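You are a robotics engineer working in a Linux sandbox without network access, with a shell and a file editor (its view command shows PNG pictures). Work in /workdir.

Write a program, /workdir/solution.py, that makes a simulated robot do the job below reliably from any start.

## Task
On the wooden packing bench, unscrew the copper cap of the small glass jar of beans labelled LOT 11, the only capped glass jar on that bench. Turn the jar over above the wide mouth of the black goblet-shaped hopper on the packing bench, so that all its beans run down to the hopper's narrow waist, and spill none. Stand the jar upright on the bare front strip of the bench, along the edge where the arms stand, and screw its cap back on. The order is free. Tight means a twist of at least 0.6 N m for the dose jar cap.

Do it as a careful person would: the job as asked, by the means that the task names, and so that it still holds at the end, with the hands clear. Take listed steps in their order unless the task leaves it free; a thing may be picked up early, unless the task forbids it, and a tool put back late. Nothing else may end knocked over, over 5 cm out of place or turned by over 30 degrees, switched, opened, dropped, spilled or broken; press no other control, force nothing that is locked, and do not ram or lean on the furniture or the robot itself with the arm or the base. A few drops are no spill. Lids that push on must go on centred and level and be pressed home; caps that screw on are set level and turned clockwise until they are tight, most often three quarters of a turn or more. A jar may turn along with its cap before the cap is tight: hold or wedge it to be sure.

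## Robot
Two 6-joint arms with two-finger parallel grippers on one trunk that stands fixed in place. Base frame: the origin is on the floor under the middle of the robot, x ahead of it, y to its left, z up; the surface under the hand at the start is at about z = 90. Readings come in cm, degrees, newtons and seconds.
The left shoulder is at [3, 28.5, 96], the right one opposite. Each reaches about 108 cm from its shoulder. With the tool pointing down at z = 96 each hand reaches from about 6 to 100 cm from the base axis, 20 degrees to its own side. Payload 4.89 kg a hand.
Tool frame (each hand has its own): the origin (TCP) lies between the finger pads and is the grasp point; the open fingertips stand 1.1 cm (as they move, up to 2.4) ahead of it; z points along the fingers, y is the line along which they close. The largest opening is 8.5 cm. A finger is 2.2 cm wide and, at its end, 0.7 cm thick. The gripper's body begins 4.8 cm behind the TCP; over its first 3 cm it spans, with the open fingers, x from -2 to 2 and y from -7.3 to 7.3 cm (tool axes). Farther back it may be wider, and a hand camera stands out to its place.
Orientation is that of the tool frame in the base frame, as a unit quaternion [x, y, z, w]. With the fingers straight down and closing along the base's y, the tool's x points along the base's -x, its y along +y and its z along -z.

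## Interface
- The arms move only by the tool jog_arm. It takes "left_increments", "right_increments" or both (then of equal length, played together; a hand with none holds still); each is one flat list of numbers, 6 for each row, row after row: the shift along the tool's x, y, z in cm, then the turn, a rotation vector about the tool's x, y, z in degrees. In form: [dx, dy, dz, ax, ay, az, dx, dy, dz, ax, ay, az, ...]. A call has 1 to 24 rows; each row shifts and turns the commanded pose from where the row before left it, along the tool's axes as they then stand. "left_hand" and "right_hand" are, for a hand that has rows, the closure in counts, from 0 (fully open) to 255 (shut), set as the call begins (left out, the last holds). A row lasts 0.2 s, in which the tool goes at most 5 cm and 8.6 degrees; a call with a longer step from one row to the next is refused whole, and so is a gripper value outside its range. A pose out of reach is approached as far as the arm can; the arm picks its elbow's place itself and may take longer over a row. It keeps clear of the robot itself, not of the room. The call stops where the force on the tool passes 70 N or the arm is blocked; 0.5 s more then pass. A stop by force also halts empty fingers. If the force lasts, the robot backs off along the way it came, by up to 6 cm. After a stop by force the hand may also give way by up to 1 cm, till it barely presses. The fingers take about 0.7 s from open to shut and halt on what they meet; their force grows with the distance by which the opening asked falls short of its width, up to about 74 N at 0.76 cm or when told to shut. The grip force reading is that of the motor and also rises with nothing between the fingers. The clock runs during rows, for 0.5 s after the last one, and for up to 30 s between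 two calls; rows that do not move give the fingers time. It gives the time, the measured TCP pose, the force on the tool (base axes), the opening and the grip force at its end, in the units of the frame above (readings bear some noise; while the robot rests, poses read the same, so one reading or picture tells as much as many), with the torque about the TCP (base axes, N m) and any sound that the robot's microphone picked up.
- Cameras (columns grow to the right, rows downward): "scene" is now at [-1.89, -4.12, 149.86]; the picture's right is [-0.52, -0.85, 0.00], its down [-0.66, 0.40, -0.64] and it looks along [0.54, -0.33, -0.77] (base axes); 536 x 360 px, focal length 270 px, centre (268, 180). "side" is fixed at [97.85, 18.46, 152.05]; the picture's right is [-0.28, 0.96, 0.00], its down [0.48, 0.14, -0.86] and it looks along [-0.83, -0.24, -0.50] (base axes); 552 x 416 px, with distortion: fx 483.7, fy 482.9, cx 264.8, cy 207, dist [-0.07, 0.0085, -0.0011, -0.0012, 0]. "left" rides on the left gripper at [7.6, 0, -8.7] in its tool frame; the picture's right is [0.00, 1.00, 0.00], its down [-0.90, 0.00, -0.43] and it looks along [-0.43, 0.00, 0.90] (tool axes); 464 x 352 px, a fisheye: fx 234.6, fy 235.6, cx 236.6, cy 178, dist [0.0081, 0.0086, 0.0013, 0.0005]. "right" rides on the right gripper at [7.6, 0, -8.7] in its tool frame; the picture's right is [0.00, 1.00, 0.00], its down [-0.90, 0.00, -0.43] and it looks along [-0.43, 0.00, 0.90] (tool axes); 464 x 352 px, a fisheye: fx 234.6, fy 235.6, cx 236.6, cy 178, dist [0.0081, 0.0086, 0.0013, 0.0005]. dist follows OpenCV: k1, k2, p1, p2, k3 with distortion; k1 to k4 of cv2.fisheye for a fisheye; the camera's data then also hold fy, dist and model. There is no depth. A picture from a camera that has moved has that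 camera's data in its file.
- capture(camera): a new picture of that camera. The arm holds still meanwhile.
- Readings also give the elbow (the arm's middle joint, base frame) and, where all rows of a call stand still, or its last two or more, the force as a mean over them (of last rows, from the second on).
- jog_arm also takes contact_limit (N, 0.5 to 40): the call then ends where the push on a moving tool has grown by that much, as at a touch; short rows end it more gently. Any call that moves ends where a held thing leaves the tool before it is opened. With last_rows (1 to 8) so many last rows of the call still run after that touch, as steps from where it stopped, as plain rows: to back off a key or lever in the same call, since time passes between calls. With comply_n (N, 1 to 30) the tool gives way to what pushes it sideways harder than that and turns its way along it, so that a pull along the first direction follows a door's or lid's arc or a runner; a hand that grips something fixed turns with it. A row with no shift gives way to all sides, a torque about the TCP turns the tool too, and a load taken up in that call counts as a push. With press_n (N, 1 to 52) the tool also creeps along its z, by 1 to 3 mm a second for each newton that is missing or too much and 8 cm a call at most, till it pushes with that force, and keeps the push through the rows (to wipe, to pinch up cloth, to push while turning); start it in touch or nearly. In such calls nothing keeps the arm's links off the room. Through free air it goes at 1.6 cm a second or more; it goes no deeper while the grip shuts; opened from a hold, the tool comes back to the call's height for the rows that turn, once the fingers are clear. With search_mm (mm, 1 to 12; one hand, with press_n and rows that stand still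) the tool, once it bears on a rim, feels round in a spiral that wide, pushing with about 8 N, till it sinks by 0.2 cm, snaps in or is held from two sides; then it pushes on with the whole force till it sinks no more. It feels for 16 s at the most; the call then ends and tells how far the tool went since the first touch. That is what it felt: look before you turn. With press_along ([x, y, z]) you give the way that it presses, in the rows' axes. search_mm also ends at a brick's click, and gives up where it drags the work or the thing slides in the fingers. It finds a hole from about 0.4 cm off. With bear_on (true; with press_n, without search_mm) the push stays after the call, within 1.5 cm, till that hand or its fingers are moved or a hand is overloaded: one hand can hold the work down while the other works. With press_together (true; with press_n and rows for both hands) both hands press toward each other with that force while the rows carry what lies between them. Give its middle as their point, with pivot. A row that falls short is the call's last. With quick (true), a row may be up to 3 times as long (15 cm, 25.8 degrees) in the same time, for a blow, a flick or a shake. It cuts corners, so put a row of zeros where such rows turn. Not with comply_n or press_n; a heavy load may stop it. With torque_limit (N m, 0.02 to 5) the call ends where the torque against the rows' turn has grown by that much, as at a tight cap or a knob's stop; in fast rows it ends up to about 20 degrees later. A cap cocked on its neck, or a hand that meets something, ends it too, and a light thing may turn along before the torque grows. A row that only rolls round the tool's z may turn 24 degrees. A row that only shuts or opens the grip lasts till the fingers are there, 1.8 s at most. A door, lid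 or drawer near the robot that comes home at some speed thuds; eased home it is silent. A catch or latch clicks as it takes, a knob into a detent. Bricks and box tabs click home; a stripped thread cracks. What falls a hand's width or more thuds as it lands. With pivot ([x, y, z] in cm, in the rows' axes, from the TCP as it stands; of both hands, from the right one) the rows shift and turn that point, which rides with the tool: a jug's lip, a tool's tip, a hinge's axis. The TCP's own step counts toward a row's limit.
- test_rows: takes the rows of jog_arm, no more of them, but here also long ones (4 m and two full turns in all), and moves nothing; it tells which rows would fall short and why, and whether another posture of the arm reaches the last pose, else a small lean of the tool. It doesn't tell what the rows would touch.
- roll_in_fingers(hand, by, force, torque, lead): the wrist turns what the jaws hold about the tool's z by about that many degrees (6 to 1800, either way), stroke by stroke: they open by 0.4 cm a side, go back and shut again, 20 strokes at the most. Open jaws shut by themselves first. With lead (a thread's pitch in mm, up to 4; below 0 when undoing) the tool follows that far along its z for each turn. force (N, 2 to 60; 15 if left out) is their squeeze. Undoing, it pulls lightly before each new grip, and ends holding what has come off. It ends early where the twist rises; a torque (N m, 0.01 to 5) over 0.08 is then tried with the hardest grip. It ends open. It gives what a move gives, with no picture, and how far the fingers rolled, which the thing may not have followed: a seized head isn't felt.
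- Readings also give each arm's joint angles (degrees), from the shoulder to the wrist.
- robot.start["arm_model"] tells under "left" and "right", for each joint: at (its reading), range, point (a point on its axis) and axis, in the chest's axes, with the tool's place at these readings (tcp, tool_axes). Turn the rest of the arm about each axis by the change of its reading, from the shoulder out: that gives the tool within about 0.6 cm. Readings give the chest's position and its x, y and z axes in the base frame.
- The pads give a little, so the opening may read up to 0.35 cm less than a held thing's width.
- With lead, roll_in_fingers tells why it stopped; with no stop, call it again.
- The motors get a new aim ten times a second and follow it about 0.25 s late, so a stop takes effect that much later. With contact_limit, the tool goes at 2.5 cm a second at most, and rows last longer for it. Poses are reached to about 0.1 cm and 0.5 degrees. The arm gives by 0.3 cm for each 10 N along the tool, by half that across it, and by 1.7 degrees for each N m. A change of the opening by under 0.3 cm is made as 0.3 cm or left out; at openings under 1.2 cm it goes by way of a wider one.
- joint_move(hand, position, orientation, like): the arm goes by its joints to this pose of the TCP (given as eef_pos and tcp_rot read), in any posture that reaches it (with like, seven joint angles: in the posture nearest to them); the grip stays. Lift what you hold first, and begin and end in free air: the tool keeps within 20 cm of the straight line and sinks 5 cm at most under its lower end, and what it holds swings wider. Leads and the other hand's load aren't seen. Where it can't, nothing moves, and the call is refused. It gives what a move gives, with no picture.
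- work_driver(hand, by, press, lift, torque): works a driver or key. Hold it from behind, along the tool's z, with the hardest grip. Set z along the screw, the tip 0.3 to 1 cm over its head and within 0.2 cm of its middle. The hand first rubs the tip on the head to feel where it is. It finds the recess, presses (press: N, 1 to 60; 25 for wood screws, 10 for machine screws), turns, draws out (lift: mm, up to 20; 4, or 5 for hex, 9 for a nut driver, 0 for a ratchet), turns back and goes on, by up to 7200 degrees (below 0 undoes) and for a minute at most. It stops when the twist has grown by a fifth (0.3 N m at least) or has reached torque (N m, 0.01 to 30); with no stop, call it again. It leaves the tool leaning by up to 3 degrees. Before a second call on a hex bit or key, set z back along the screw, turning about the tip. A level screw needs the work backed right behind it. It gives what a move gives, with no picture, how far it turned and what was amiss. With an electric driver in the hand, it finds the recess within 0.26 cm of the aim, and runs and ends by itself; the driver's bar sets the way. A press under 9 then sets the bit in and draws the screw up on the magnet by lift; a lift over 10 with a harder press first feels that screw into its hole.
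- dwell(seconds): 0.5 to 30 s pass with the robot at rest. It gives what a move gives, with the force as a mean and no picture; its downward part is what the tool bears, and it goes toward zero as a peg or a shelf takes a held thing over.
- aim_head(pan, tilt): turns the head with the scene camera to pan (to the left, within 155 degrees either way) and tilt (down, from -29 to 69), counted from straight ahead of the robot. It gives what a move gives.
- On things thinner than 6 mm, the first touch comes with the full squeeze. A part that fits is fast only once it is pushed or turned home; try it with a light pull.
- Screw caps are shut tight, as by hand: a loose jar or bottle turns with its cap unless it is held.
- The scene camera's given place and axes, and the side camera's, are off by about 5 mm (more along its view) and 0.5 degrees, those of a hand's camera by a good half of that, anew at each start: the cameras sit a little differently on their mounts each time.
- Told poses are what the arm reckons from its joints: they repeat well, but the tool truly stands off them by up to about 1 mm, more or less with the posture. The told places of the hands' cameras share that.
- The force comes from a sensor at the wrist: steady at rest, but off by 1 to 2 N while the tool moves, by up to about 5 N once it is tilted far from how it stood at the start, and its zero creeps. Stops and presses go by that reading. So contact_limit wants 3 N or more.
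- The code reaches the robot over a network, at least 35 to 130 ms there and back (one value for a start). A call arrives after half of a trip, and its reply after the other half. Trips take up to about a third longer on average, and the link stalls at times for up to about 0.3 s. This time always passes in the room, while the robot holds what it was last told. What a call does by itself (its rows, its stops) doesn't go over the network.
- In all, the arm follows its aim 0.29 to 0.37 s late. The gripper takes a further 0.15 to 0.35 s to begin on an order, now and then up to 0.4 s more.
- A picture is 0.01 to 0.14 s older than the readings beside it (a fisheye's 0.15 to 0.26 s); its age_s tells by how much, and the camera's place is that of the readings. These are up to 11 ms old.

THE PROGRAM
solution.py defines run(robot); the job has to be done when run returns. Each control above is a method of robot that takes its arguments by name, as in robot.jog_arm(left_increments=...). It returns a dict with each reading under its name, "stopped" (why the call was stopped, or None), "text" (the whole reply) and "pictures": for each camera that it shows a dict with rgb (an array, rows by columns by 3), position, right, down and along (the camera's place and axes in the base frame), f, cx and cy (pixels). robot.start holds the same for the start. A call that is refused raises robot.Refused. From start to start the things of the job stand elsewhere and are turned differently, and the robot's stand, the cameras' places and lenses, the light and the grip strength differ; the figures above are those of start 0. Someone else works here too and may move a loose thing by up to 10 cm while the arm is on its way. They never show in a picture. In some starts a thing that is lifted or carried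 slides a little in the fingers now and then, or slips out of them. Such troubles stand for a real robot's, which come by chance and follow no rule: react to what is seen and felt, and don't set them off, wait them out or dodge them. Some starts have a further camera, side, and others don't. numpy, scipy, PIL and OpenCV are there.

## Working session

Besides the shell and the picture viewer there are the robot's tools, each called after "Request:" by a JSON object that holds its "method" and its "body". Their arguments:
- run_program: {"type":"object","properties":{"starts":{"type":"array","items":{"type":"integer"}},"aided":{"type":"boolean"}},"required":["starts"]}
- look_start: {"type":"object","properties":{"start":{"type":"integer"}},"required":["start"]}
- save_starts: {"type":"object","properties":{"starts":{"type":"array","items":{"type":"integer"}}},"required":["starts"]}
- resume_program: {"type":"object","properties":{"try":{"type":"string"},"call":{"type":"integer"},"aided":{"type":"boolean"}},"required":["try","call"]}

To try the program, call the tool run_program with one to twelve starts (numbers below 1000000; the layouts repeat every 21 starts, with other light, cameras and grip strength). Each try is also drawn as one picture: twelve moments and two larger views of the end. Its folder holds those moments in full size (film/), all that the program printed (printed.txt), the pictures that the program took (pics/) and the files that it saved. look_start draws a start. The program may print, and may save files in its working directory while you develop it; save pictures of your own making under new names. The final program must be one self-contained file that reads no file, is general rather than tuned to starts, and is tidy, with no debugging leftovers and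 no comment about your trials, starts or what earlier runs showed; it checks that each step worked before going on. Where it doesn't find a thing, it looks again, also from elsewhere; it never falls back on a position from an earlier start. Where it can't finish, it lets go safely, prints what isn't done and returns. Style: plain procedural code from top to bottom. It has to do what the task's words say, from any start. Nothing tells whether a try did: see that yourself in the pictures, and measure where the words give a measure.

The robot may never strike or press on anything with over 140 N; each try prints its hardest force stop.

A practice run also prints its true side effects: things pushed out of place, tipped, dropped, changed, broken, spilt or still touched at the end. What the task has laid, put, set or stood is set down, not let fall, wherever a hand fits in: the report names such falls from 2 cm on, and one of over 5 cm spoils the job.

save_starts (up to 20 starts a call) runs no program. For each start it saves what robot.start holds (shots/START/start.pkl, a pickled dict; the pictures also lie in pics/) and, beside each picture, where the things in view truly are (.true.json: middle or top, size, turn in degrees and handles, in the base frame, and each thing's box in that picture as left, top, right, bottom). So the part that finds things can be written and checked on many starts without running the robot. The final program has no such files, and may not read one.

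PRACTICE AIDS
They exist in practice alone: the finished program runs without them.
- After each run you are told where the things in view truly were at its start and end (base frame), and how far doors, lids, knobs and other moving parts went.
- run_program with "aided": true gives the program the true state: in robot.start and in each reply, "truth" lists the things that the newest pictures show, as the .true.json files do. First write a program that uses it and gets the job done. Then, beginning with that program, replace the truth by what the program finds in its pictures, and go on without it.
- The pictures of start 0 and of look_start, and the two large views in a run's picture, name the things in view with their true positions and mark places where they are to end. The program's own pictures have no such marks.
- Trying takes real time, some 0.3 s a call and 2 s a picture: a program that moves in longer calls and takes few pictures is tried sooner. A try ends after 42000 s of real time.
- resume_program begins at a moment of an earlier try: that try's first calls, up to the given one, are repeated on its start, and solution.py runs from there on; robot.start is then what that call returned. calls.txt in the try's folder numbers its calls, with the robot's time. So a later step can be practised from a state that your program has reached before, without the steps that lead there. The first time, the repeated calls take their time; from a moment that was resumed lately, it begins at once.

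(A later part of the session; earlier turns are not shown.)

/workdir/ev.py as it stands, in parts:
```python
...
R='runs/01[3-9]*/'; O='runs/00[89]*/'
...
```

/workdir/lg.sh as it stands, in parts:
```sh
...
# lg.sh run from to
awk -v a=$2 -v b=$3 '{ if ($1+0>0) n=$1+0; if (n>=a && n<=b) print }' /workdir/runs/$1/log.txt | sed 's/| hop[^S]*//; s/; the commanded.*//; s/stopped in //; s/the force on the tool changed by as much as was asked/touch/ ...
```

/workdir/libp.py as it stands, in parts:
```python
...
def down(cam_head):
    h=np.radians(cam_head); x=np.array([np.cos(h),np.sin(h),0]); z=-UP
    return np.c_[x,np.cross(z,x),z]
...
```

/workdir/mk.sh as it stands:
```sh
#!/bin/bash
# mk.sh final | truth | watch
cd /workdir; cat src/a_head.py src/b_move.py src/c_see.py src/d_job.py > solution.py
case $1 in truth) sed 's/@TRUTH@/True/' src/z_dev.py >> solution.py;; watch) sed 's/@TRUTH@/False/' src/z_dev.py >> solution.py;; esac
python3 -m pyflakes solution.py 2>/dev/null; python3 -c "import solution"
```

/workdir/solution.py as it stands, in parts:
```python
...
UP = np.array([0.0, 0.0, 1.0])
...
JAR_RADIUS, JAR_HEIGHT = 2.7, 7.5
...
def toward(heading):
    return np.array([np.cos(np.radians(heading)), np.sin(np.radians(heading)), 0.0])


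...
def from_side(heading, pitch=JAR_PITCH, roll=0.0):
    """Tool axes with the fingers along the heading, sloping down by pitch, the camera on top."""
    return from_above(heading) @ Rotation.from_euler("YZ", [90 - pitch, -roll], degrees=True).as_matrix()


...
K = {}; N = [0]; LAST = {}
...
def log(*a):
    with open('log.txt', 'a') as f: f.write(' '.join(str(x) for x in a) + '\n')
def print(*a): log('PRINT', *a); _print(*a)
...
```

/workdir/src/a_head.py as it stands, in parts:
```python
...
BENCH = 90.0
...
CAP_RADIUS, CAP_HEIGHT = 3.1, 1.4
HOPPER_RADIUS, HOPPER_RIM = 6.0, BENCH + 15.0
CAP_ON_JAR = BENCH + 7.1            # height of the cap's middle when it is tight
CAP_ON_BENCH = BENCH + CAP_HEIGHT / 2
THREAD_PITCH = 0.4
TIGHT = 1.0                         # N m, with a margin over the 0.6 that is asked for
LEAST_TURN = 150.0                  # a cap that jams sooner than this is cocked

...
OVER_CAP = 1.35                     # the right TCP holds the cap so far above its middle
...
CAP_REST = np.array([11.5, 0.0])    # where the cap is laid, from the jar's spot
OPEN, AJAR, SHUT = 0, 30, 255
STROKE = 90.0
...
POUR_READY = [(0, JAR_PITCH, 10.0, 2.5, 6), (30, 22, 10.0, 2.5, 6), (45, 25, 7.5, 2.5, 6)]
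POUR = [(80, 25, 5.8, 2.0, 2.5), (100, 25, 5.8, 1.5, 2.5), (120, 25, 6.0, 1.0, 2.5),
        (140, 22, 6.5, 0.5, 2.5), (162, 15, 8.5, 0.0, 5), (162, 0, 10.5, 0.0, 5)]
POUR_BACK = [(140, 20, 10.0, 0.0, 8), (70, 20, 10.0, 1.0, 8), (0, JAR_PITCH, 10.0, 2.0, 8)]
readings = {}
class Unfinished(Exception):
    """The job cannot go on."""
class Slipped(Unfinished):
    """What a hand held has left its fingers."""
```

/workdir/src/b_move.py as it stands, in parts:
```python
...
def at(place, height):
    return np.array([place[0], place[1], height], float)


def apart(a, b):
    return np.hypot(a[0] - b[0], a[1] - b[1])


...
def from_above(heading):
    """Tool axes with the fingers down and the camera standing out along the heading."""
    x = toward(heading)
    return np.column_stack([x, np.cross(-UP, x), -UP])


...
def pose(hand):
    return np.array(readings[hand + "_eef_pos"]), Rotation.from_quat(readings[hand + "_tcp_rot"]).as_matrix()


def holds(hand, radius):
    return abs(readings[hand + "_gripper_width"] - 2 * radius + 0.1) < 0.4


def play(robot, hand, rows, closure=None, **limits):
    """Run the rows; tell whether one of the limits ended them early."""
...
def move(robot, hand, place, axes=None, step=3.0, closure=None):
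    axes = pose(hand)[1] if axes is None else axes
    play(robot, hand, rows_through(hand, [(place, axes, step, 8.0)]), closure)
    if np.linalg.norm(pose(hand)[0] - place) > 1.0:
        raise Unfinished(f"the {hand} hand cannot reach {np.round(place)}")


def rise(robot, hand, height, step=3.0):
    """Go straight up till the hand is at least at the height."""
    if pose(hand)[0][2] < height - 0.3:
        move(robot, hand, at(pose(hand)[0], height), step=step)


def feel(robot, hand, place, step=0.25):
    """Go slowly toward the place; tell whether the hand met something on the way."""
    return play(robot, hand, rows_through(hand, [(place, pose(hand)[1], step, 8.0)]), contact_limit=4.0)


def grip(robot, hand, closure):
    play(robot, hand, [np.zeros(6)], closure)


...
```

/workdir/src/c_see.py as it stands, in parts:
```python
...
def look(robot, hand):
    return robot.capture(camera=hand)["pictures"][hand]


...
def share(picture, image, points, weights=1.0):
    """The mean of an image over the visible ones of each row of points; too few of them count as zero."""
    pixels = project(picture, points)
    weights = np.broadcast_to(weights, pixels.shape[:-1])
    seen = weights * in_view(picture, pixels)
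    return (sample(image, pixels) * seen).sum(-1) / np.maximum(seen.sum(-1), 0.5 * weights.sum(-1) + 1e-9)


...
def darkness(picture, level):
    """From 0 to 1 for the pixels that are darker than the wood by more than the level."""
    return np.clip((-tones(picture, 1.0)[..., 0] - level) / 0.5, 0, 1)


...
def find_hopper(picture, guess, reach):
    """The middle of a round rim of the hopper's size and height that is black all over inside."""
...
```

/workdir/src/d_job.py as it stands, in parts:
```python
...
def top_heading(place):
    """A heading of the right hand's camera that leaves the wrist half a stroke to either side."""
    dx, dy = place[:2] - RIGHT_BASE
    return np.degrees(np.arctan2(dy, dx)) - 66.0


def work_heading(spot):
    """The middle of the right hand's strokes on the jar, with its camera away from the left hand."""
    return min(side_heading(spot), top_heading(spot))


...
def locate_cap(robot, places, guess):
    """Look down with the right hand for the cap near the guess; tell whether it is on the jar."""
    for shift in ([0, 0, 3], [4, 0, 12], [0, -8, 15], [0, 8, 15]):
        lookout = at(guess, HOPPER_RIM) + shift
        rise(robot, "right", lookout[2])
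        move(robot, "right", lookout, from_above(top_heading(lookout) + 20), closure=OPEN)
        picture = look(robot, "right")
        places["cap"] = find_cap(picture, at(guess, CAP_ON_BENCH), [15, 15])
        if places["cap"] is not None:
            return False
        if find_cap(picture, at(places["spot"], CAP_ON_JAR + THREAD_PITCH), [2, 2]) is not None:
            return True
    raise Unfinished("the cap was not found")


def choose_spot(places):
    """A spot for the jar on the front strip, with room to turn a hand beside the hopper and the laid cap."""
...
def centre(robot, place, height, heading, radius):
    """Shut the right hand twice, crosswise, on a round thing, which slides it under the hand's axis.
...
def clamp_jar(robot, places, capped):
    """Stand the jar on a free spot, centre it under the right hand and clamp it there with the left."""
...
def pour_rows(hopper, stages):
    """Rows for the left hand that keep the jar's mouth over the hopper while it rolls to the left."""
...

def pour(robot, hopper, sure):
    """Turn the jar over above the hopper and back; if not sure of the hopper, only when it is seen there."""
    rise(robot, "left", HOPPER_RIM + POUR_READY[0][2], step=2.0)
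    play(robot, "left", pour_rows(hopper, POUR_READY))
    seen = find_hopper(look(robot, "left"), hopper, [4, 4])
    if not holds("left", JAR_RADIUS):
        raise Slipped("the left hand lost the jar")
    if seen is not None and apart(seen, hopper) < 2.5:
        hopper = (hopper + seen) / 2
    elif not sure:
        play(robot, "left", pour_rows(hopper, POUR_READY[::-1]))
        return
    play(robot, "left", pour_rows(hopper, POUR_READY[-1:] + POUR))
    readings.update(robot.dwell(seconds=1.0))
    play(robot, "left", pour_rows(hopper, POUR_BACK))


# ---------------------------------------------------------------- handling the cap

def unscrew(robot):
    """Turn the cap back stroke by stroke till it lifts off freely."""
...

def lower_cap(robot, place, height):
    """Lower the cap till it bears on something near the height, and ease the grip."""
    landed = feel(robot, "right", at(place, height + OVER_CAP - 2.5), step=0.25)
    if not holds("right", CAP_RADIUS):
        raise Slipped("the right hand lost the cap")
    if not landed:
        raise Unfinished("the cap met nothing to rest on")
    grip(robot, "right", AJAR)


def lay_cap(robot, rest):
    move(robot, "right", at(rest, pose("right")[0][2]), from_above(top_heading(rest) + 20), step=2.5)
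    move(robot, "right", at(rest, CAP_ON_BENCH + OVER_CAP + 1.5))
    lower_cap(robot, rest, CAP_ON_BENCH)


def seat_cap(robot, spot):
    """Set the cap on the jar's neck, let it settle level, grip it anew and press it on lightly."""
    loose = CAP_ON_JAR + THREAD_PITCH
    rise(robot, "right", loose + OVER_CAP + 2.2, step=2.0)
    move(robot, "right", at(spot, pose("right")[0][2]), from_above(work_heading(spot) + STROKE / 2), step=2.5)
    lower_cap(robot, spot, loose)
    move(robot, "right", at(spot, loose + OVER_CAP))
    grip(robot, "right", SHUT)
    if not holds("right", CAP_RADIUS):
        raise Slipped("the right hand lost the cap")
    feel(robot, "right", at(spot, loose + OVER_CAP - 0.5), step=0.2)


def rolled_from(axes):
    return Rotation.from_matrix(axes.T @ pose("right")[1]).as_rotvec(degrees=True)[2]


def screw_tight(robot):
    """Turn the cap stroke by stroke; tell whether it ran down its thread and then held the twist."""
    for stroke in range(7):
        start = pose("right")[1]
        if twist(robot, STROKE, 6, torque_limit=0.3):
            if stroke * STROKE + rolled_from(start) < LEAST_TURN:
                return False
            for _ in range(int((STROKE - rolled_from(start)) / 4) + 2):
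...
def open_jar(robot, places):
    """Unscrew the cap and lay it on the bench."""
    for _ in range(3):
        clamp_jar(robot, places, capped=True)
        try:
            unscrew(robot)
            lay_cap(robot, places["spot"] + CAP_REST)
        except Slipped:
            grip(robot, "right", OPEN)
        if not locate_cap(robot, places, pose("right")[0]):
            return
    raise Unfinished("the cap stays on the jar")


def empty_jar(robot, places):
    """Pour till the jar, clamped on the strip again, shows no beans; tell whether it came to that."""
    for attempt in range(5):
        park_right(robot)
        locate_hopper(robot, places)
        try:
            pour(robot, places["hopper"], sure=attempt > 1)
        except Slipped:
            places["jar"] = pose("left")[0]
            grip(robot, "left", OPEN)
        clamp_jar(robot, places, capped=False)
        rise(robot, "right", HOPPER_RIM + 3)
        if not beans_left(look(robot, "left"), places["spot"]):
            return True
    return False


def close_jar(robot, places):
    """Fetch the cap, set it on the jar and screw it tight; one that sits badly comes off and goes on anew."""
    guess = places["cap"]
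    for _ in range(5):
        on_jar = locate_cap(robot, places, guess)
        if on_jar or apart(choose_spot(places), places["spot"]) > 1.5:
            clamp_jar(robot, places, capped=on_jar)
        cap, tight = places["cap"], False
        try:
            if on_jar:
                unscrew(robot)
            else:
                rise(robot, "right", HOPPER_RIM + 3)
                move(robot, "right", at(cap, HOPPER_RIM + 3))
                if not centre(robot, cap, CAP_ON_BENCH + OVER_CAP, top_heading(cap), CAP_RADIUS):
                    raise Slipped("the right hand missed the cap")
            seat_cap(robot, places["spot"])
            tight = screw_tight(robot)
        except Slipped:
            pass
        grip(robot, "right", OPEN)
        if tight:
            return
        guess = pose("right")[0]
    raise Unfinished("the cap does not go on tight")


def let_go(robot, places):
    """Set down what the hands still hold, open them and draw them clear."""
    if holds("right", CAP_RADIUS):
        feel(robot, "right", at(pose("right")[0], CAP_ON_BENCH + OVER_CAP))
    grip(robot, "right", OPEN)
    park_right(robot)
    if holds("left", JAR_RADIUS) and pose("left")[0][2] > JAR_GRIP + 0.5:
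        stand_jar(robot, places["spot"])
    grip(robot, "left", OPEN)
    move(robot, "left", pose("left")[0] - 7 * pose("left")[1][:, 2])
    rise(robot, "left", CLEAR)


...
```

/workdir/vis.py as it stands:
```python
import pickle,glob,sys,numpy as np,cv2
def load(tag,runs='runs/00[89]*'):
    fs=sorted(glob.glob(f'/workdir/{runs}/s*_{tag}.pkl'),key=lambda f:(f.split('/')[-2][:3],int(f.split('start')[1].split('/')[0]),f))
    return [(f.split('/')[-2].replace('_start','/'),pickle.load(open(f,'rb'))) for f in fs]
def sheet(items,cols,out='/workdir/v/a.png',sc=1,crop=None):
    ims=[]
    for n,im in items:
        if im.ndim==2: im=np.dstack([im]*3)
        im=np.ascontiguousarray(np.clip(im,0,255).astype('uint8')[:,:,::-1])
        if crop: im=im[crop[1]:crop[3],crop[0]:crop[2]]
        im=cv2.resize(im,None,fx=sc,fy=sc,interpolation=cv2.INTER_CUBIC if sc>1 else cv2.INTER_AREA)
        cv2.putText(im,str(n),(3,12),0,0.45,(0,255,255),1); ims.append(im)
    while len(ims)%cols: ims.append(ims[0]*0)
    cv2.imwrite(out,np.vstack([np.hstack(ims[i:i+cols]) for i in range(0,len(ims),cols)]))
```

```bash
cd /workdir && python3 slides.py runs/020 0.5 | grep -v "PRINT" | cut -c1-200; cat > t9.py <<'EOF'
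import glob,pickle,numpy as np
from vis import sheet
items=[]
for r in ('57','60'):
  for f in sorted(glob.glob('runs/020_start%s/s*.pkl'%r)):
    tag=f.split('_')[-1][:-4]
    if tag not in('before','top','at45'): continue
    d=pickle.load(open(f,'rb')); p,R=d['left']
    rel=R.T@(np.array(d['K']['single dose jar']['centre'])-p)
    items.append((r+tag+' %.1f %.1f'%(rel[0],rel[2]),d['pic']['rgb']))
sheet(items,6,crop=(110,90,370,330),sc=1)
EOF
python3 t9.py
```

```text
runs/020_start57/log.txt
runs/020_start58/log.txt
runs/020_start59/log.txt
runs/020_start60/log.txt
runs/020_start61/log.txt
runs/020_start62/log.txt
  64 t121.4 move<stand_jar<empty_jar:  jar [39.0, 12.8, 99.1] y95.0 t4 rel [-0.46  0.05 -0.47] w5.08  <- [ 0.26  0.   -0.12]
```

View /workdir/v/a.png

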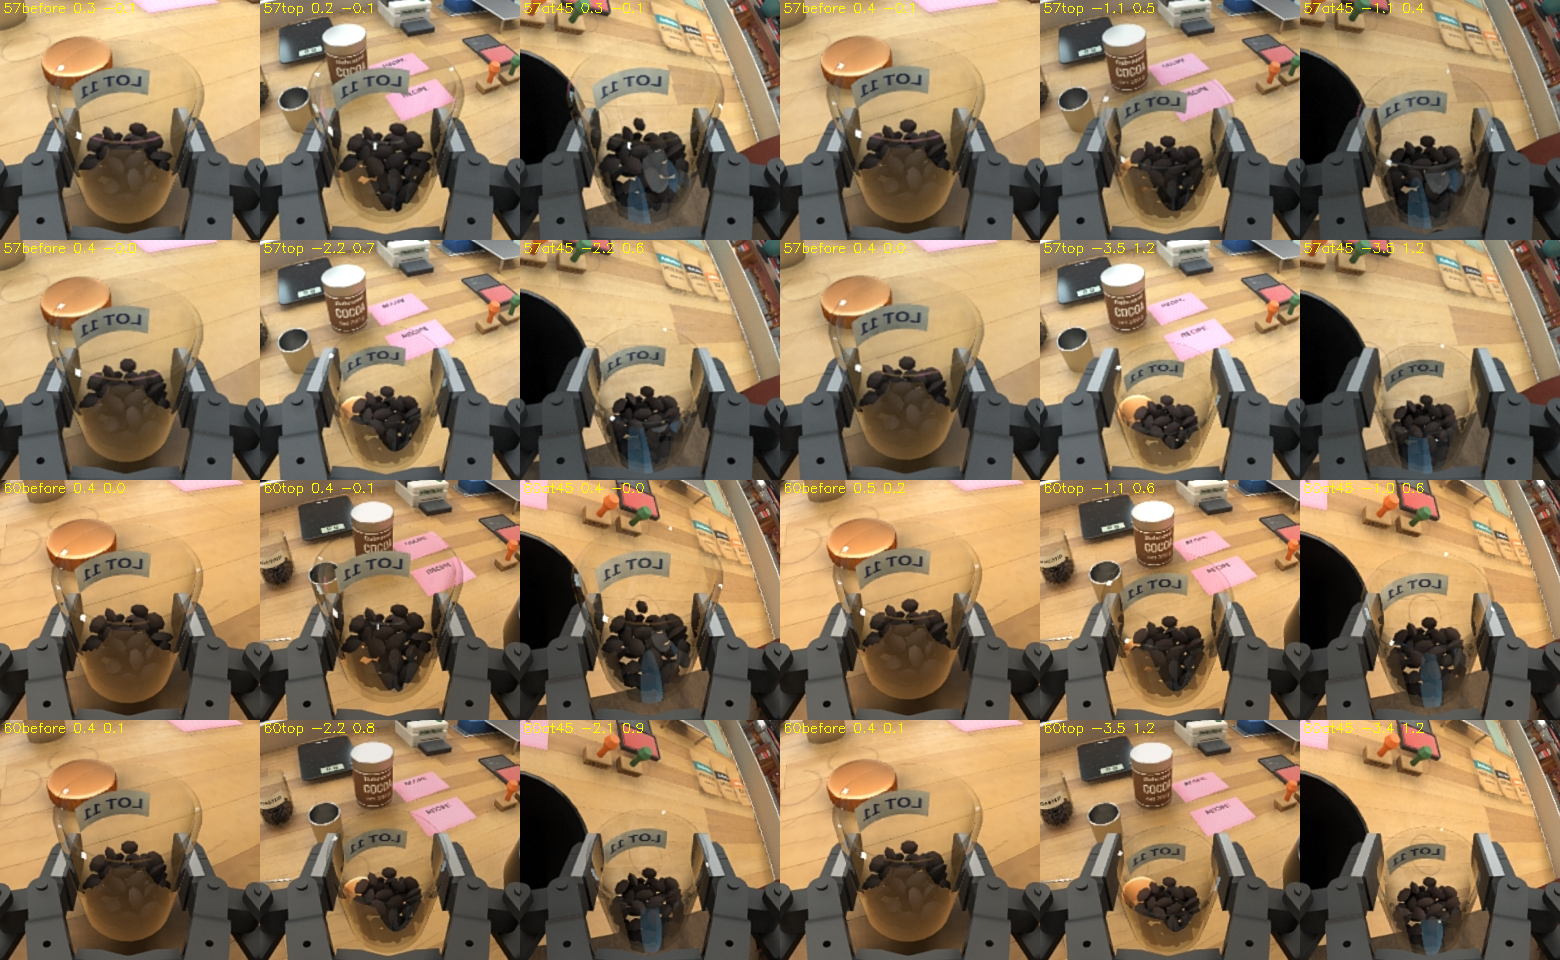

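```bash
cd /workdir && cat >> src/c_see.py <<'EOF'


def bean_level(picture, place, axes):
    """How high the beans seem to reach, from the left hand's pose; it drops as the jar slides down in the fingers."""
    upright = axes @ from_side(0).T
    far_wall = np.array([(JAR_RADIUS - 0.3) * toward(heading) for heading in range(-30, 31, 5)])
    heights = np.arange(-9.0, 3.0, 0.1)
    points = place + (far_wall + heights[:, None, None] * UP) @ upright.T
    dark = share(picture, darkness(picture, 0.6), points) > 0.5
    top_of_pile = np.flatnonzero(np.convolve(dark, np.ones(12), "valid") == 12)
    return heights[top_of_pile.max(initial=0) + 11]
EOF
./mk.sh final; cat > t10.py <<'EOF'
from ev import *
from solution import *
ax=from_side(0).T@UP
for r in sorted(glob.glob('runs/020*')):
    o=[]
    for f in sorted(glob.glob(r+'/s*.pkl')):
        tag=f.split('_')[-1][:-4]
        if tag not in('before','top','at45'): continue
        d=pickle.load(open(f,'rb')); p,R_=d['left']
        rel=R_.T@(jar(d)-p); l=bean_level(d['pic'],p,R_)
        if tag=='before': l0=l; s0=rel@ax; o.append('| %.1f'%l)
        else: o.append('%.1f(%.1f)'%(l0-l,s0-rel@ax))
    print(r[-2:],*o)
for f in sorted(glob.glob('runs/01[3-9]*/s*pour_find_hopper.pkl')):
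    d=pickle.load(open(f,'rb')); p,R_=d['left']; rel=R_.T@(jar(d)-p)
    print('%s %.1f (%.1f %.1f)'%(f[5:16],bean_level(d['pic'],p,R_),rel[0],rel[2]),end='; ')
EOF
python3 t10.py
```

```text
57 | -1.1 0.1(0.1) 0.4(0.0) | -1.4 1.5(1.6) 1.4(1.6) | -1.1 3.0(2.7) 3.0(2.7) | -1.3 4.2(4.1) 3.9(4.1)
58 | -1.9 0.4(0.0) 0.3(0.1) | -2.1 1.7(1.5) 1.7(1.5) | -2.0 3.3(2.8) 2.8(2.8) | -2.2 4.4(4.1) 3.9(4.1)
59 | -1.2 0.4(0.1) 0.4(0.1) | -1.6 1.7(1.5) 1.5(1.5) | -1.6 2.8(2.7) 2.4(2.7) | -1.7 4.3(4.1) 4.0(4.1)
60 | -1.5 0.0(-0.0) 0.4(-0.0) | -1.6 1.6(1.6) 1.5(1.6) | -1.4 3.1(2.7) 3.1(2.7) | -1.4 4.4(4.1) 4.2(4.1)
61 | -1.7 0.0(-0.0) 0.6(0.0) | -2.0 1.8(1.4) 1.7(1.5) | -1.9 3.5(2.8) 3.1(2.8) | -1.9 4.9(4.1) 4.7(4.1)
62 | -1.9 0.1(0.0) 0.3(-0.0) | -2.2 1.9(1.5) 1.9(1.8) | -2.1 3.1(2.8) 3.1(2.7) | -1.8 4.0(4.1) 4.0(4.1)
013_start13 -2.3 (0.3 -0.1); 013_start4/ -2.3 (0.4 -0.1); 013_start5/ -2.3 (0.3 -0.1); 014_start11 -3.1 (-0.7 -0.8); 014_start12 -2.6 (0.2 -0.2); 014_start13 -2.1 (0.4 0.0); 014_start14 -4.6 (-1.1 -0.7); 014_start16 -1.7 (0.3 0.0); 014_start17 -1.9 (0.3 -0.2); 014_start4/ -2.4 (0.4 -0.2); 014_start5/ -2.5 (0.3 -0.2); 017_start42 -2.5 (0.2 -0.2); 017_start45 -4.0 (-0.8 -0.3); 017_start48 -3.0 (0.3 -0.0); 017_start49 -1.2 (0.5 0.2); 017_start50 -2.3 (0.2 -0.5); 017_start51 -1.4 (0.3 0.2); 018_start43 -2.1 (0.3 -0.0); 018_start44 -4.4 (-0.8 -0.6); 018_start46 -2.0 (0.2 -0.0); 018_start47 -3.5 (-0.2 -0.3); 018_start52 -1.9 (-0.1 -0.4); 018_start53 -1.9 (-0.2 -0.4); 018_start54 -2.0 (0.3 -0.1); 018_start55 -2.1 (-0.0 -0.2); 019_start64 -2.2 (0.3 -0.3); 019_start65 -3.2 (-4.2 1.5); 019_start67 -2.4 (0.4 0.0); 019_start68 -1.7 (0.3 -0.0); 019_start73 -2.3 (0.3 -0.0); 019_start74 -2.5 (0.3 -0.2); 019_start75 -2.1 (0.4 -0.0); 
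```

```bash
cd /workdir && python3 - <<'EOF'
a=open('src/a_head.py').read()
a=a.replace('''LEAST_TURN =''','''MOST_SLIDE = 2.2                    # a jar that slides farther in the fingers is gripped anew before the pour
LEAST_TURN =''')
open('src/a_head.py','w').write(a)
d=open('src/d_job.py').read()
i,j=d.index('def pour(robot'),d.index('# ---------------------------------------------------------------- handling the cap')
d=d[:i]+'''def pour(robot, hopper, trust_hopper):
    """Turn the jar over above the hopper and back, unless it slides in the fingers or the hopper is not there."""
    least_level = bean_level(look(robot, "left"), *pose("left")) - MOST_SLIDE
    rise(robot, "left", HOPPER_RIM + POUR_READY[0][2], step=2.0)
    if bean_level(look(robot, "left"), *pose("left")) < least_level:
        return
    play(robot, "left", pour_rows(hopper, POUR_READY))
    picture = look(robot, "left")
    seen = find_hopper(picture, hopper, [4, 4])
    if seen is not None and apart(seen, hopper) < 2.5:
        hopper, trust_hopper = (hopper + seen) / 2, True
    if not trust_hopper or bean_level(picture, *pose("left")) < least_level:
        play(robot, "left", pour_rows(hopper, POUR_READY[::-1]))
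        return
    play(robot, "left", pour_rows(hopper, POUR_READY[-1:] + POUR))
    readings.update(robot.dwell(seconds=1.0))
    play(robot, "left", pour_rows(hopper, POUR_BACK))


'''+d[j:]
d=d.replace("sure=attempt > 1","trust_hopper=attempt > 1").replace("for attempt in range(5):\n        park_right","for attempt in range(6):\n        park_right")
i,j=d.index('def lower_cap'),d.index('def rolled_from')
d=d[:i]+'''def lower_cap(robot, place, height):
    """Lower the cap till it bears on something near the height."""
    landed = feel(robot, "right", at(place, height + OVER_CAP - 2.5))
    if not holds("right", CAP_RADIUS):
        raise Slipped("the right hand lost the cap")
    if not landed:
        raise Unfinished("the cap met nothing to rest on")


def lay_cap(robot, spot):
    """Carry the cap from over the jar to its rest and lay it down."""
    rest = spot + CAP_REST
    rise(robot, "right", LOOSE_CAP + OVER_CAP + 1.8)
    move(robot, "right", at(rest, pose("right")[0][2]), from_above(top_heading(rest) + 20), step=2.5)
    move(robot, "right", at(rest, CAP_ON_BENCH + OVER_CAP + 1.5))
    lower_cap(robot, rest, CAP_ON_BENCH)
    grip(robot, "right", AJAR)


def pick_cap(robot, cap):
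    """Grip the cap that lies on the bench; tell whether it was there."""
    rise(robot, "right", HOPPER_RIM + 3)
    move(robot, "right", at(cap, HOPPER_RIM + 3))
    return centre(robot, cap, CAP_ON_BENCH + OVER_CAP, top_heading(cap), CAP_RADIUS)


def seat_cap(robot, spot):
    """Set the cap over the jar's neck, let it settle level, grip it anew and press it on lightly.

    Tell whether it went over the neck. A cap that stops on the rim is laid back on the bench.
    """
    rise(robot, "right", LOOSE_CAP + OVER_CAP + 2.2, step=2.0)
    move(robot, "right", at(spot, pose("right")[0][2]), from_above(work_heading(spot) + STROKE / 2), step=2.5)
    lower_cap(robot, spot, LOOSE_CAP)
    if pose("right")[0][2] > LOOSE_CAP + OVER_CAP + 0.4:
        lay_cap(robot, spot)
        return False
    grip(robot, "right", AJAR)
    move(robot, "right", at(spot, LOOSE_CAP + OVER_CAP))
    grip(robot, "right", SHUT)
    lower_cap(robot, spot, LOOSE_CAP)
    return True


'''+d[j:]
d=d.replace('lay_cap(robot, places["spot"] + CAP_REST)','lay_cap(robot, places["spot"])')
i,j=d.index('def close_jar'),d.index('def let_go')
d=d[:i]+'''def close_jar(robot, places):
    """Fetch the cap, set it on the jar and screw it tight; one that sits badly comes off and goes on anew."""
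    guess = places["cap"]
    for attempt in range(4):
        on_jar = locate_cap(robot, places, guess)
        if attempt or on_jar or apart(choose_spot(places), places["spot"]) > 1.5:
            clamp_jar(robot, places, capped=on_jar)
        try:
            if on_jar:
                unscrew(robot)
            in_hand = on_jar or pick_cap(robot, places["cap"])
            tight = in_hand and seat_cap(robot, places["spot"]) and screw_tight(robot)
        except Slipped:
            tight = False
        grip(robot, "right", OPEN)
        if tight:
            return
        guess = pose("right")[0]
    raise Unfinished("the cap does not go on tight")


'''+d[j:]
d=d.replace("CAP_ON_JAR + THREAD_PITCH","LOOSE_CAP")
open('src/d_job.py','w').write(d)
a=open('src/a_head.py').read()
a=a.replace('''CAP_ON_BENCH = BENCH + CAP_HEIGHT / 2
THREAD_PITCH = 0.4
''','''CAP_ON_BENCH = BENCH + CAP_HEIGHT / 2
THREAD_PITCH = 0.4
LOOSE_CAP = CAP_ON_JAR + THREAD_PITCH
''')
open('src/a_head.py','w').write(a)
EOF
./mk.sh final
for r in 75; do echo == $r; n=$(grep -n FAULT runs/019_start$r/log.txt | cut -d: -f1); sed -n "$n,$((n+42))p" runs/019_start$r/log.txt | sed 's/| jar [^|]*//; s/| hop [^S]*//; s/; the commanded.*//; s/<close_jar//; s/<seat_cap//g; s/stopped in //; s/the force on the tool changed by as much as was asked/touch/' | cut -c1-170; done
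```

```text
== 75
PRINT FAULT offseat2
98 t191.2 move<lower_cap r [ 34.68   8.37 101.1 ] F [-0.1, -0.1, -0.7] Tz -0.02  | cap [34.7, 8.4, 99.7] y156.0 t0 rel [ 0.03 -0.02  1.4 ] w6.14 
99 t193.5 feel<lower_cap<lower_cap r [34.75  8.35 99.54] F [0.3, 0.0, 0.7] Tz -0.01  | cap [34.8, 8.3, 98.2] y156.0 t0 rel [0.03 0.07 1.34] w6.14 STOP row 9 (right hand):
100 t194.8 grip<lower_cap<lower_cap r [34.75  8.35 99.54] F [0.4, 0.2, 0.5] Tz 0.0  | cap [35.8, 8.6, 97.6] y162.0 t19 rel [1.07 0.19 1.94] w7.55 
101 t195.7 move r [35.09  8.04 98.79] F [0.0, 0.3, -0.3] Tz -0.01  | cap [35.8, 8.6, 97.6] y162.0 t19 rel [ 0.88 -0.23  1.19] w7.55 
102 t197.8 grip r [35.08  8.05 98.82] F [0.2, 0.2, 0.1] Tz -0.01  | cap [35.7, 8.3, 97.7] y156.0 t18 rel [0.67 0.02 1.12] w6.29 
103 t198.9 feel r [35.08  8.06 98.82] F [0.1, 0.0, 0.6] Tz 0.0  | cap [35.7, 8.3, 97.7] y156.0 t18 rel [0.67 0.03 1.12] w6.29 STOP row 3 (right hand): touch
104 t202.8 twist<screw_tight r [35.19  8.09 98.83] F [2.7, 0.1, 4.3] Tz 0.07  | cap [35.5, 7.4, 97.7] y67.0 t18 rel [ 0.75 -0.01  1.13] w6.29 
105 t204.5 grip<screw_tight r [35.2   8.1  98.83] F [0.2, -0.4, -0.7] Tz 0.0  | cap [35.5, 7.4, 97.7] y66.0 t18 rel [0.75 0.   1.13] w7.47 
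106 t207.6 move<screw_tight r [35.1   8.04 98.68] F [0.5, 0.9, -0.3] Tz -0.02  | cap [35.7, 7.7, 97.6] y70.0 t16 rel [0.42 0.57 1.07] w7.47 
107 t209.7 grip<screw_tight r [35.11  8.02 98.68] F [0.7, 1.1, -0.1] Tz -0.02  | cap [34.9, 7.9, 97.9] y82.0 t5 rel [-0.24  0.04  0.78] w6.29 
108 t213.3 twist<screw_tight r [35.12  8.   98.56] F [0.1, 0.2, 0.0] Tz 0.01  | cap [35.0, 8.2, 97.7] y-8.0 t5 rel [-0.22  0.03  0.86] w6.29 
109 t214.6 grip<screw_tight r [35.12  8.01 98.55] F [0.5, -0.1, -0.2] Tz 0.01  | cap [35.1, 8.0, 97.4] y-10.0 t0 rel [0.02 0.02 1.15] w7.47 
110 t217.7 move<screw_tight r [35.12  8.07 98.54] F [0.6, -0.1, -0.7] Tz -0.01  | cap [35.1, 8.0, 97.4] y-10.0 t0 rel [-0.05  0.07  1.14] w7.47 
111 t219.8 grip<screw_tight r [35.12  8.02 98.58] F [-1.0, 0.4, 2.2] Tz -0.04  | cap [35.1, 8.0, 97.4] y-10.0 t0 rel [-0.02  0.02  1.18] w6.22 
112 t223.4 twist<screw_tight r [35.14  8.02 98.49] F [-1.7, -2.9, 2.7] Tz 0.07  | cap [35.1, 8.0, 97.3] y-100.0 t0 rel [0.01 0.04 1.19] w6.22 
113 t224.7 grip<screw_tight r [35.12  8.05 98.38] F [0.0, -0.1, 0.0] Tz 0.01  | cap [35.1, 8.0, 97.3] y-100.0 t0 rel [0.04 0.04 1.08] w7.47 
114 t227.8 move<screw_tight r [35.1   8.05 98.41] F [0.2, -0.1, -0.7] Tz 0.01  | cap [35.1, 8.0, 97.3] y-100.0 t0 rel [-0.02  0.06  1.11] w7.47 
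115 t229.9 grip<screw_tight r [35.1   8.04 98.43] F [-0.3, -0.1, 1.8] Tz 0.0  | cap [35.1, 8.0, 97.3] y-100.0 t0 rel [-0.01  0.04  1.13] w6.22 
116 t233.6 twist<screw_tight r [35.13  8.03 98.35] F [0.5, 0.2, 2.3] Tz 0.0  | cap [35.1, 8.0, 97.2] y170.0 t1 rel [0.03 0.04 1.15] w6.22 
117 t235.3 grip<screw_tight r [35.12  8.02 98.35] F [0.2, 0.6, -1.1] Tz 0.0  | cap [35.1, 8.0, 97.2] y170.0 t0 rel [0.02 0.03 1.15] w7.47 
118 t238.3 move<screw_tight r [35.11  8.05 98.24] F [-0.1, 0.4, -0.6] Tz 0.0  | cap [35.1, 8.0, 97.2] y170.0 t0 rel [-0.02  0.05  1.04] w7.47 
119 t240.2 grip<screw_tight r [35.12  8.02 98.25] F [1.1, 0.1, -0.3] Tz 0.03  | cap [35.1, 8.0, 97.2] y170.0 t0 rel [-0.01  0.02  1.05] w6.25 
120 t243.5 twist<screw_tight r [35.13  8.03 98.17] F [-0.5, -0.7, 1.3] Tz -0.54  | cap [35.1, 8.0, 97.1] y98.0 t0 rel [0.02 0.04 1.07] w6.25 STOP row 14 (right hand): the
121 t244.6 twist<screw_tight r [35.11  8.02 98.17] F [-0.6, -0.8, -0.3] Tz 0.52  | cap [35.1, 8.0, 97.2] y96.0 t0 rel [0.02 0.02 0.97] w6.25 
122 t245.6 twist<screw_tight r [35.09  8.   98.17] F [0.1, -0.8, -0.2] Tz 0.67  | cap [35.1, 8.0, 97.1] y92.0 t0 rel [ 0.02 -0.01  1.07] w6.25 
123 t246.7 twist<screw_tight r [35.1   7.99 98.16] F [0.6, -0.8, -0.5] Tz 0.78  | cap [35.1, 8.0, 97.1] y89.0 t0 rel [ 0.   -0.01  1.06] w6.25 
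124 t247.8 twist<screw_tight r [35.1   8.02 98.16] F [0.9, -2.5, -0.2] Tz 0.95  | cap [35.1, 8.0, 97.1] y85.0 t0 rel [0.02 0.01 1.06] w6.25 
125 t248.8 twist<screw_tight r [35.1   8.01 98.16] F [0.8, -2.7, -0.9] Tz 1.1  | cap [35.1, 8.0, 97.1] y81.0 t0 rel [ 0.02 -0.    1.06] w6.25 
126 t250.1 grip r [35.1   8.01 98.16] F [0.6, 0.0, -0.8] Tz 0.01  | cap [35.2, 8.0, 97.1] y83.0 t0 rel [ 0.05 -0.09  1.06] w8.47 
127 t251.0 grip<let_go r [35.09  8.01 98.16] F [0.4, -0.1, -0.8] Tz 0.0  | cap [35.2, 8.0, 97.1] y83.0 t0 rel [ 0.06 -0.1   1.06] w8.47 
128 t252.9 move<rise<park_right<let_go r [ 35.15   7.94 122.01] F [0.0, 0.1, -0.8] Tz 0.0  | cap [35.2, 8.0, 97.1] y83.0 t0 w8.47 
129 t256.3 move<park_right<let_go r [ 35.97 -51.94 121.99] F [0.3, 0.4, -0.8] Tz -0.01  | cap [35.2, 8.0, 97.1] y83.0 t0 w8.47 
130 t257.8 grip<let_go l [35.06  8.06 93.36] F [1.6, 2.3, 2.5] Tz -0.32  | cap [35.1, 8.0, 97.1] y83.0 t0 w8.47 
131 t259.1 move<let_go l [28.87 10.63 95.44] F [2.5, 1.5, 2.5] Tz -0.28  | cap [35.1, 8.0, 97.1] y83.0 t0 w8.47 
132 t261.2 move<rise<let_go l [ 28.88  10.56 113.99] F [2.3, 1.7, 1.7] Tz -0.32  | cap [35.1, 8.0, 97.1] y83.0 t0 w8.47 
  SEE 11 run find_capped_jar [34.92  7.82 97.1 ] err [-0.18 -0.18] score 0.71
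PRINT Done.
```

```bash
cd /workdir && cat > src/z_faults.py <<'EOF'


# ======== practice-only faults
SCEN = {(43.0, -13.2): 'slide', (40.9, -19.3): 'carry', (43.8, -3.5): 'slide45', (37.0, -0.7): 'offseat', (49.6, -24.0): 'near', (39.0, -13.1): 'back', (44.0, -15.4): 'falloff', (41.2, -22.1): 'fullslip'}
def scen(name):
    if SCEN.get(tuple(K['spare hopper']['centre'][:2])) == name and name not in LAST:
        LAST[name] = 1; log('PRINT FAULT', name); return True
def drop(robot, hand):
    grip(robot, hand, OPEN); raise Slipped('forced')
_lay, _seat, _rise, _lower, _level = lay_cap, seat_cap, rise, lower_cap, bean_level
def lay_cap(robot, spot):
    if scen('carry'): move(robot, 'right', pose('right')[0] + [6.5, 1, 0]); drop(robot, 'right')
    _lay(robot, spot)
def seat_cap(robot, spot):
    if scen('back'): rise(robot, 'right', 93.5); move(robot, 'right', at(spot + [10.3, -3], 93.5)); drop(robot, 'right')
    if scen('near'): rise(robot, 'right', 93.0); move(robot, 'right', pose('right')[0], from_above(0)); move(robot, 'right', at(spot + [7.5, 2], 93)); drop(robot, 'right')
    if scen('falloff'):
        _seat(robot, spot); drop(robot, 'right')
    return _seat(robot, spot)
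def lower_cap(robot, place, height):
    if height > 95 and scen('offseat'):
        place = (at(place, 0) + [0.8, 0.6, 0])[:2]; move(robot, 'right', at(place, pose('right')[0][2]))
    _lower(robot, place, height)
def rise(robot, hand, height, step=3.0):
    if hand == 'left' and height == HOPPER_RIM + POUR_READY[0][2]:
        if scen('slide') or scen('slide45'):
            grip(robot, 'left', AJAR); move(robot, 'left', pose('left')[0] + 4.4 * UP); grip(robot, 'left', SHUT); LAST['blind'] = 'slide45' in LAST
        if scen('fullslip'): _rise(robot, 'left', 96); drop(robot, 'left')
    _rise(robot, hand, height, step)
def bean_level(*a):
    l = _level(*a); log('  LEVEL %.1f' % l)
    return 0 if LAST.pop('blind', 0) else l
EOF
./mk.sh watch; cat src/z_faults.py >> solution.py; python3 -c "import solution"
```

```text
(no output)
```

Request:
{"method": "run_program", "body": {"starts": [85,65,88,89,94,95,96,97], "aided": true}}

```text
start 85: the program ran to its end; ended at 308 s after 157 calls; force stops 0; side effects: none; picture: runs/021_start85/film.png
truly, at the start (base frame, cm): single dose jar middle [43.0, 10.0, 93.7], turned 90.0 degrees; spare hopper middle [43.0, -13.2, 97.5], turned -99.0 degrees; bench edge top [37.5, 5.0, 90.0], turned -90.0 degrees; decaf stamp middle [55.0, -25.0, 93.5], turned -90.0 degrees; dose jar cap middle [43.0, 10.0, 97.1], turned 90.0 degrees; passed stamp middle [55.0, -32.5, 93.5], turned -90.0 degrees; index card middle [58.0, -9.0, 90.1], turned -87.0 degrees; caddy tin middle [69.0, 3.0, 96.0], turned -90.0 degrees; index card middle [69.0, -9.0, 90.1], turned -84.0 degrees
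truly, at the end (base frame, cm): single dose jar middle [34.9, 7.9, 93.7], turned 86.0 degrees; spare hopper middle [43.0, -13.2, 97.5], turned -99.0 degrees; bench edge top [37.5, 5.0, 90.0], turned -90.0 degrees; dose jar cap middle [34.9, 7.9, 97.1], turned -114.0 degrees; dosing cup middle [61.0, 15.0, 93.3], turned -90.0 degrees; passed stamp middle [55.0, -32.5, 93.5], turned -90.0 degrees; sample pouch middle [62.0, -63.0, 90.6]; index card middle [58.0, -9.0, 90.1], turned -87.0 degrees; decaf stamp middle [55.0, -25.0, 93.5], turned -90.0 degrees; caddy tin middle [69.0, 3.0, 96.0], turned -90.0 degrees
Done.

start 65: the program ran to its end; ended at 244 s after 125 calls; force stops 0; side effects: none; picture: runs/021_start65/film.png
truly, at the start (base frame, cm): single dose jar middle [48.0, 10.0, 93.7], turned 90.0 degrees; spare hopper middle [40.9, -19.3, 97.5], turned 30.0 degrees; bench edge top [42.5, 5.0, 90.0], turned -90.0 degrees; dose jar cap middle [48.0, 10.0, 97.1], turned 90.0 degrees
truly, at the end (base frame, cm): single dose jar middle [39.9, 20.0, 93.7], turned 109.0 degrees; spare hopper middle [40.9, -19.3, 97.5], turned 30.0 degrees; bench edge top [42.5, 5.0, 90.0], turned -90.0 degrees; dose jar cap middle [39.9, 20.0, 97.1], turned -88.0 degrees; dosing cup middle [66.0, 15.0, 93.3], turned -90.0 degrees; probe thermometer middle [59.9, 34.3, 90.9], turned -100.0 degrees; passed stamp middle [60.0, -32.5, 93.5], turned -90.0 degrees
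Done.

start 88: the program ran to its end; ended at 311 s after 159 calls; force stops 0; side effects: none; picture: runs/021_start88/film.png
truly, at the start (base frame, cm): single dose jar middle [43.0, 10.0, 93.7], turned 90.0 degrees; spare hopper middle [43.8, -3.5, 97.5], turned 163.0 degrees; bench edge top [37.5, 5.0, 90.0], turned -90.0 degrees; dose jar cap middle [43.0, 10.0, 97.1], turned 90.0 degrees; dosing cup middle [61.0, 15.0, 93.3], turned -90.0 degrees; probe thermometer middle [54.9, 34.3, 90.9], turned -100.0 degrees; roasted bean jar middle [71.0, 25.0, 95.0], turned -90.0 degrees; caddy tin middle [69.0, 3.0, 96.0], turned -90.0 degrees; cup of grounds middle [67.0, 38.0, 93.3], turned -90.0 degrees
truly, at the end (base frame, cm): single dose jar middle [35.6, 16.0, 93.7], turned 101.0 degrees; spare hopper middle [43.8, -3.5, 97.5], turned 163.0 degrees; bench edge top [37.5, 5.0, 90.0], turned -90.0 degrees; dose jar cap middle [35.6, 16.0, 97.1], turned -104.0 degrees; dosing cup middle [61.0, 15.0, 93.3], turned -90.0 degrees; passed stamp middle [55.0, -32.5, 93.5], turned -90.0 degrees; sample pouch middle [62.0, -63.0, 90.6]; probe thermometer middle [54.9, 34.3, 90.9], turned -100.0 degrees; decaf stamp middle [55.0, -25.0, 93.5], turned -90.0 degrees
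truly, parts that move: kitchen scale tare button slides from 0 (shut) to 2 (open) mm: -0 at the start, -0 to -0 on the way, -0 at the end
Done.

start 89: the program ran to its end; ended at 332 s after 166 calls; force stops 0; side effects: none; picture: runs/021_start89/film.png
truly, at the start (base frame, cm): single dose jar middle [48.0, 15.0, 93.7], turned 90.0 degrees; spare hopper middle [37.0, -0.7, 97.5], turned -116.0 degrees; bench edge top [42.5, 10.0, 90.0], turned -90.0 degrees; dose jar cap middle [48.0, 15.0, 97.1], turned 90.0 degrees; probe thermometer middle [59.9, 39.3, 90.9], turned -100.0 degrees; dosing cup middle [66.0, 20.0, 93.3], turned -90.0 degrees; cup of grounds middle [72.0, 43.0, 93.3], turned -90.0 degrees; roasted bean jar middle [76.0, 30.0, 95.0], turned -90.0 degrees
truly, at the end (base frame, cm): single dose jar middle [40.0, 18.6, 93.7], turned 89.0 degrees; spare hopper middle [37.0, -0.7, 97.5], turned -116.0 degrees; bench edge top [42.5, 10.0, 90.0], turned -90.0 degrees; dose jar cap middle [40.0, 18.6, 97.1], turned -47.0 degrees; dosing cup middle [66.0, 20.0, 93.3], turned -90.0 degrees; sample pouch middle [67.0, -58.0, 90.6]; probe thermometer middle [59.9, 39.3, 90.9], turned -100.0 degrees; index card middle [63.0, -4.0, 90.1], turned -87.0 degrees
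Done.

start 94: the program ran to its end; ended at 306 s after 160 calls; force stops 0; side effects: none; picture: runs/021_start94/film.png
truly, at the start (base frame, cm): single dose jar middle [48.0, 10.0, 93.7], turned 90.0 degrees; spare hopper middle [49.6, -24.0, 97.5], turned -176.0 degrees; bench edge top [42.5, 5.0, 90.0], turned -90.0 degrees; dose jar cap middle [48.0, 10.0, 97.1], turned 90.0 degrees
truly, at the end (base frame, cm): single dose jar middle [40.3, 22.1, 93.7], turned 112.0 degrees; spare hopper middle [49.6, -24.0, 97.5], turned -176.0 degrees; bench edge top [42.5, 5.0, 90.0], turned -90.0 degrees; dose jar cap middle [40.3, 22.1, 97.1], turned -37.0 degrees; dosing cup middle [66.0, 15.0, 93.3], turned -90.0 degrees; probe thermometer middle [59.9, 34.3, 90.9], turned -100.0 degrees; passed stamp middle [60.0, -32.5, 93.5], turned -90.0 degrees
Done.

start 95: the program ran to its end; ended at 315 s after 160 calls; force stops 0; side effects: none; picture: runs/021_start95/film.png
truly, at the start (base frame, cm): single dose jar middle [48.0, 5.0, 93.7], turned 90.0 degrees; spare hopper middle [39.0, -13.1, 97.5], turned 100.0 degrees; bench edge top [42.5, 0.0, 90.0], turned -90.0 degrees; dose jar cap middle [48.0, 5.0, 97.1], turned 90.0 degrees; decaf stamp middle [60.0, -30.0, 93.5], turned -90.0 degrees; index card middle [63.0, -14.0, 90.1], turned -87.0 degrees
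truly, at the end (base frame, cm): single dose jar middle [40.1, 17.4, 93.7], turned 104.0 degrees; spare hopper middle [39.0, -13.1, 97.5], turned 100.0 degrees; bench edge top [42.5, 0.0, 90.0], turned -90.0 degrees; dose jar cap middle [40.1, 17.4, 97.1], turned -90.0 degrees; probe thermometer middle [59.9, 29.3, 90.9], turned -100.0 degrees; dosing cup middle [66.0, 10.0, 93.3], turned -90.0 degrees; passed stamp middle [60.0, -37.5, 93.5], turned -90.0 degrees; decaf stamp middle [60.0, -30.0, 93.5], turned -90.0 degrees
Done.

start 96: the program ran to its end; ended at 300 s after 153 calls; force stops 1, the hardest at 74 N; side effects: dose jar is still touched; dose jar/cap is still touched; picture: runs/021_start96/film.png
truly, at the start (base frame, cm): single dose jar middle [43.0, 5.0, 93.7], turned 90.0 degrees; spare hopper middle [44.0, -15.4, 97.5], turned -147.0 degrees; bench edge top [37.5, 0.0, 90.0], turned -90.0 degrees; dose jar cap middle [43.0, 5.0, 97.1], turned 90.0 degrees; index card middle [58.0, -14.0, 90.1], turned -87.0 degrees; decaf stamp middle [55.0, -30.0, 93.5], turned -90.0 degrees
truly, at the end (base frame, cm): single dose jar middle [27.2, 10.6, 113.0], turned 36.0 degrees; spare hopper middle [44.0, -15.4, 97.5], turned -147.0 degrees; bench edge top [37.5, 0.0, 90.0], turned -90.0 degrees; dose jar cap middle [28.3, 10.4, 116.4], turned 9.0 degrees; dosing cup middle [61.0, 10.0, 93.3], turned -90.0 degrees; passed stamp middle [55.0, -37.5, 93.5], turned -90.0 degrees; decaf stamp middle [55.0, -30.0, 93.5], turned -90.0 degrees; probe thermometer middle [54.9, 29.3, 90.9], turned -100.0 degrees; sample pouch middle [62.0, -68.0, 90.6]; ink pad middle [67.0, -42.0, 90.8], turned -90.0 degrees; index card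 middle [58.0, -14.0, 90.1], turned -87.0 degrees; caddy tin middle [69.0, -2.0, 96.0], turned -90.0 degrees
Stopped early: the right arm was stopped: stopped in row 1 (right hand): the force on the tool passed its limit at 74 N (the readings are from after the stop); the commanded pose is now the measured one.
Not done: screw the cap on.

start 97: the program ran to its end; ended at 317 s after 164 calls; force stops 0; side effects: none; picture: runs/021_start97/film.png
truly, at the start (base frame, cm): single dose jar middle [53.0, 10.0, 93.7], turned 90.0 degrees; spare hopper middle [41.2, -22.1, 97.5], turned -56.0 degrees; bench edge top [47.5, 5.0, 90.0], turned -90.0 degrees; dose jar cap middle [53.0, 10.0, 97.1], turned 90.0 degrees; dosing cup middle [71.0, 15.0, 93.3], turned -90.0 degrees
truly, at the end (base frame, cm): single dose jar middle [44.9, 8.0, 93.7], turned 87.0 degrees; spare hopper middle [41.2, -22.1, 97.5], turned -56.0 degrees; bench edge top [47.5, 5.0, 90.0], turned -90.0 degrees; dose jar cap middle [44.9, 8.0, 97.1], turned -114.0 degrees; dosing cup middle [71.0, 15.0, 93.3], turned -90.0 degrees; index card middle [68.0, -9.0, 90.1], turned -87.0 degrees; caddy tin middle [79.0, 3.0, 96.0], turned -90.0 degrees
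Done.
```

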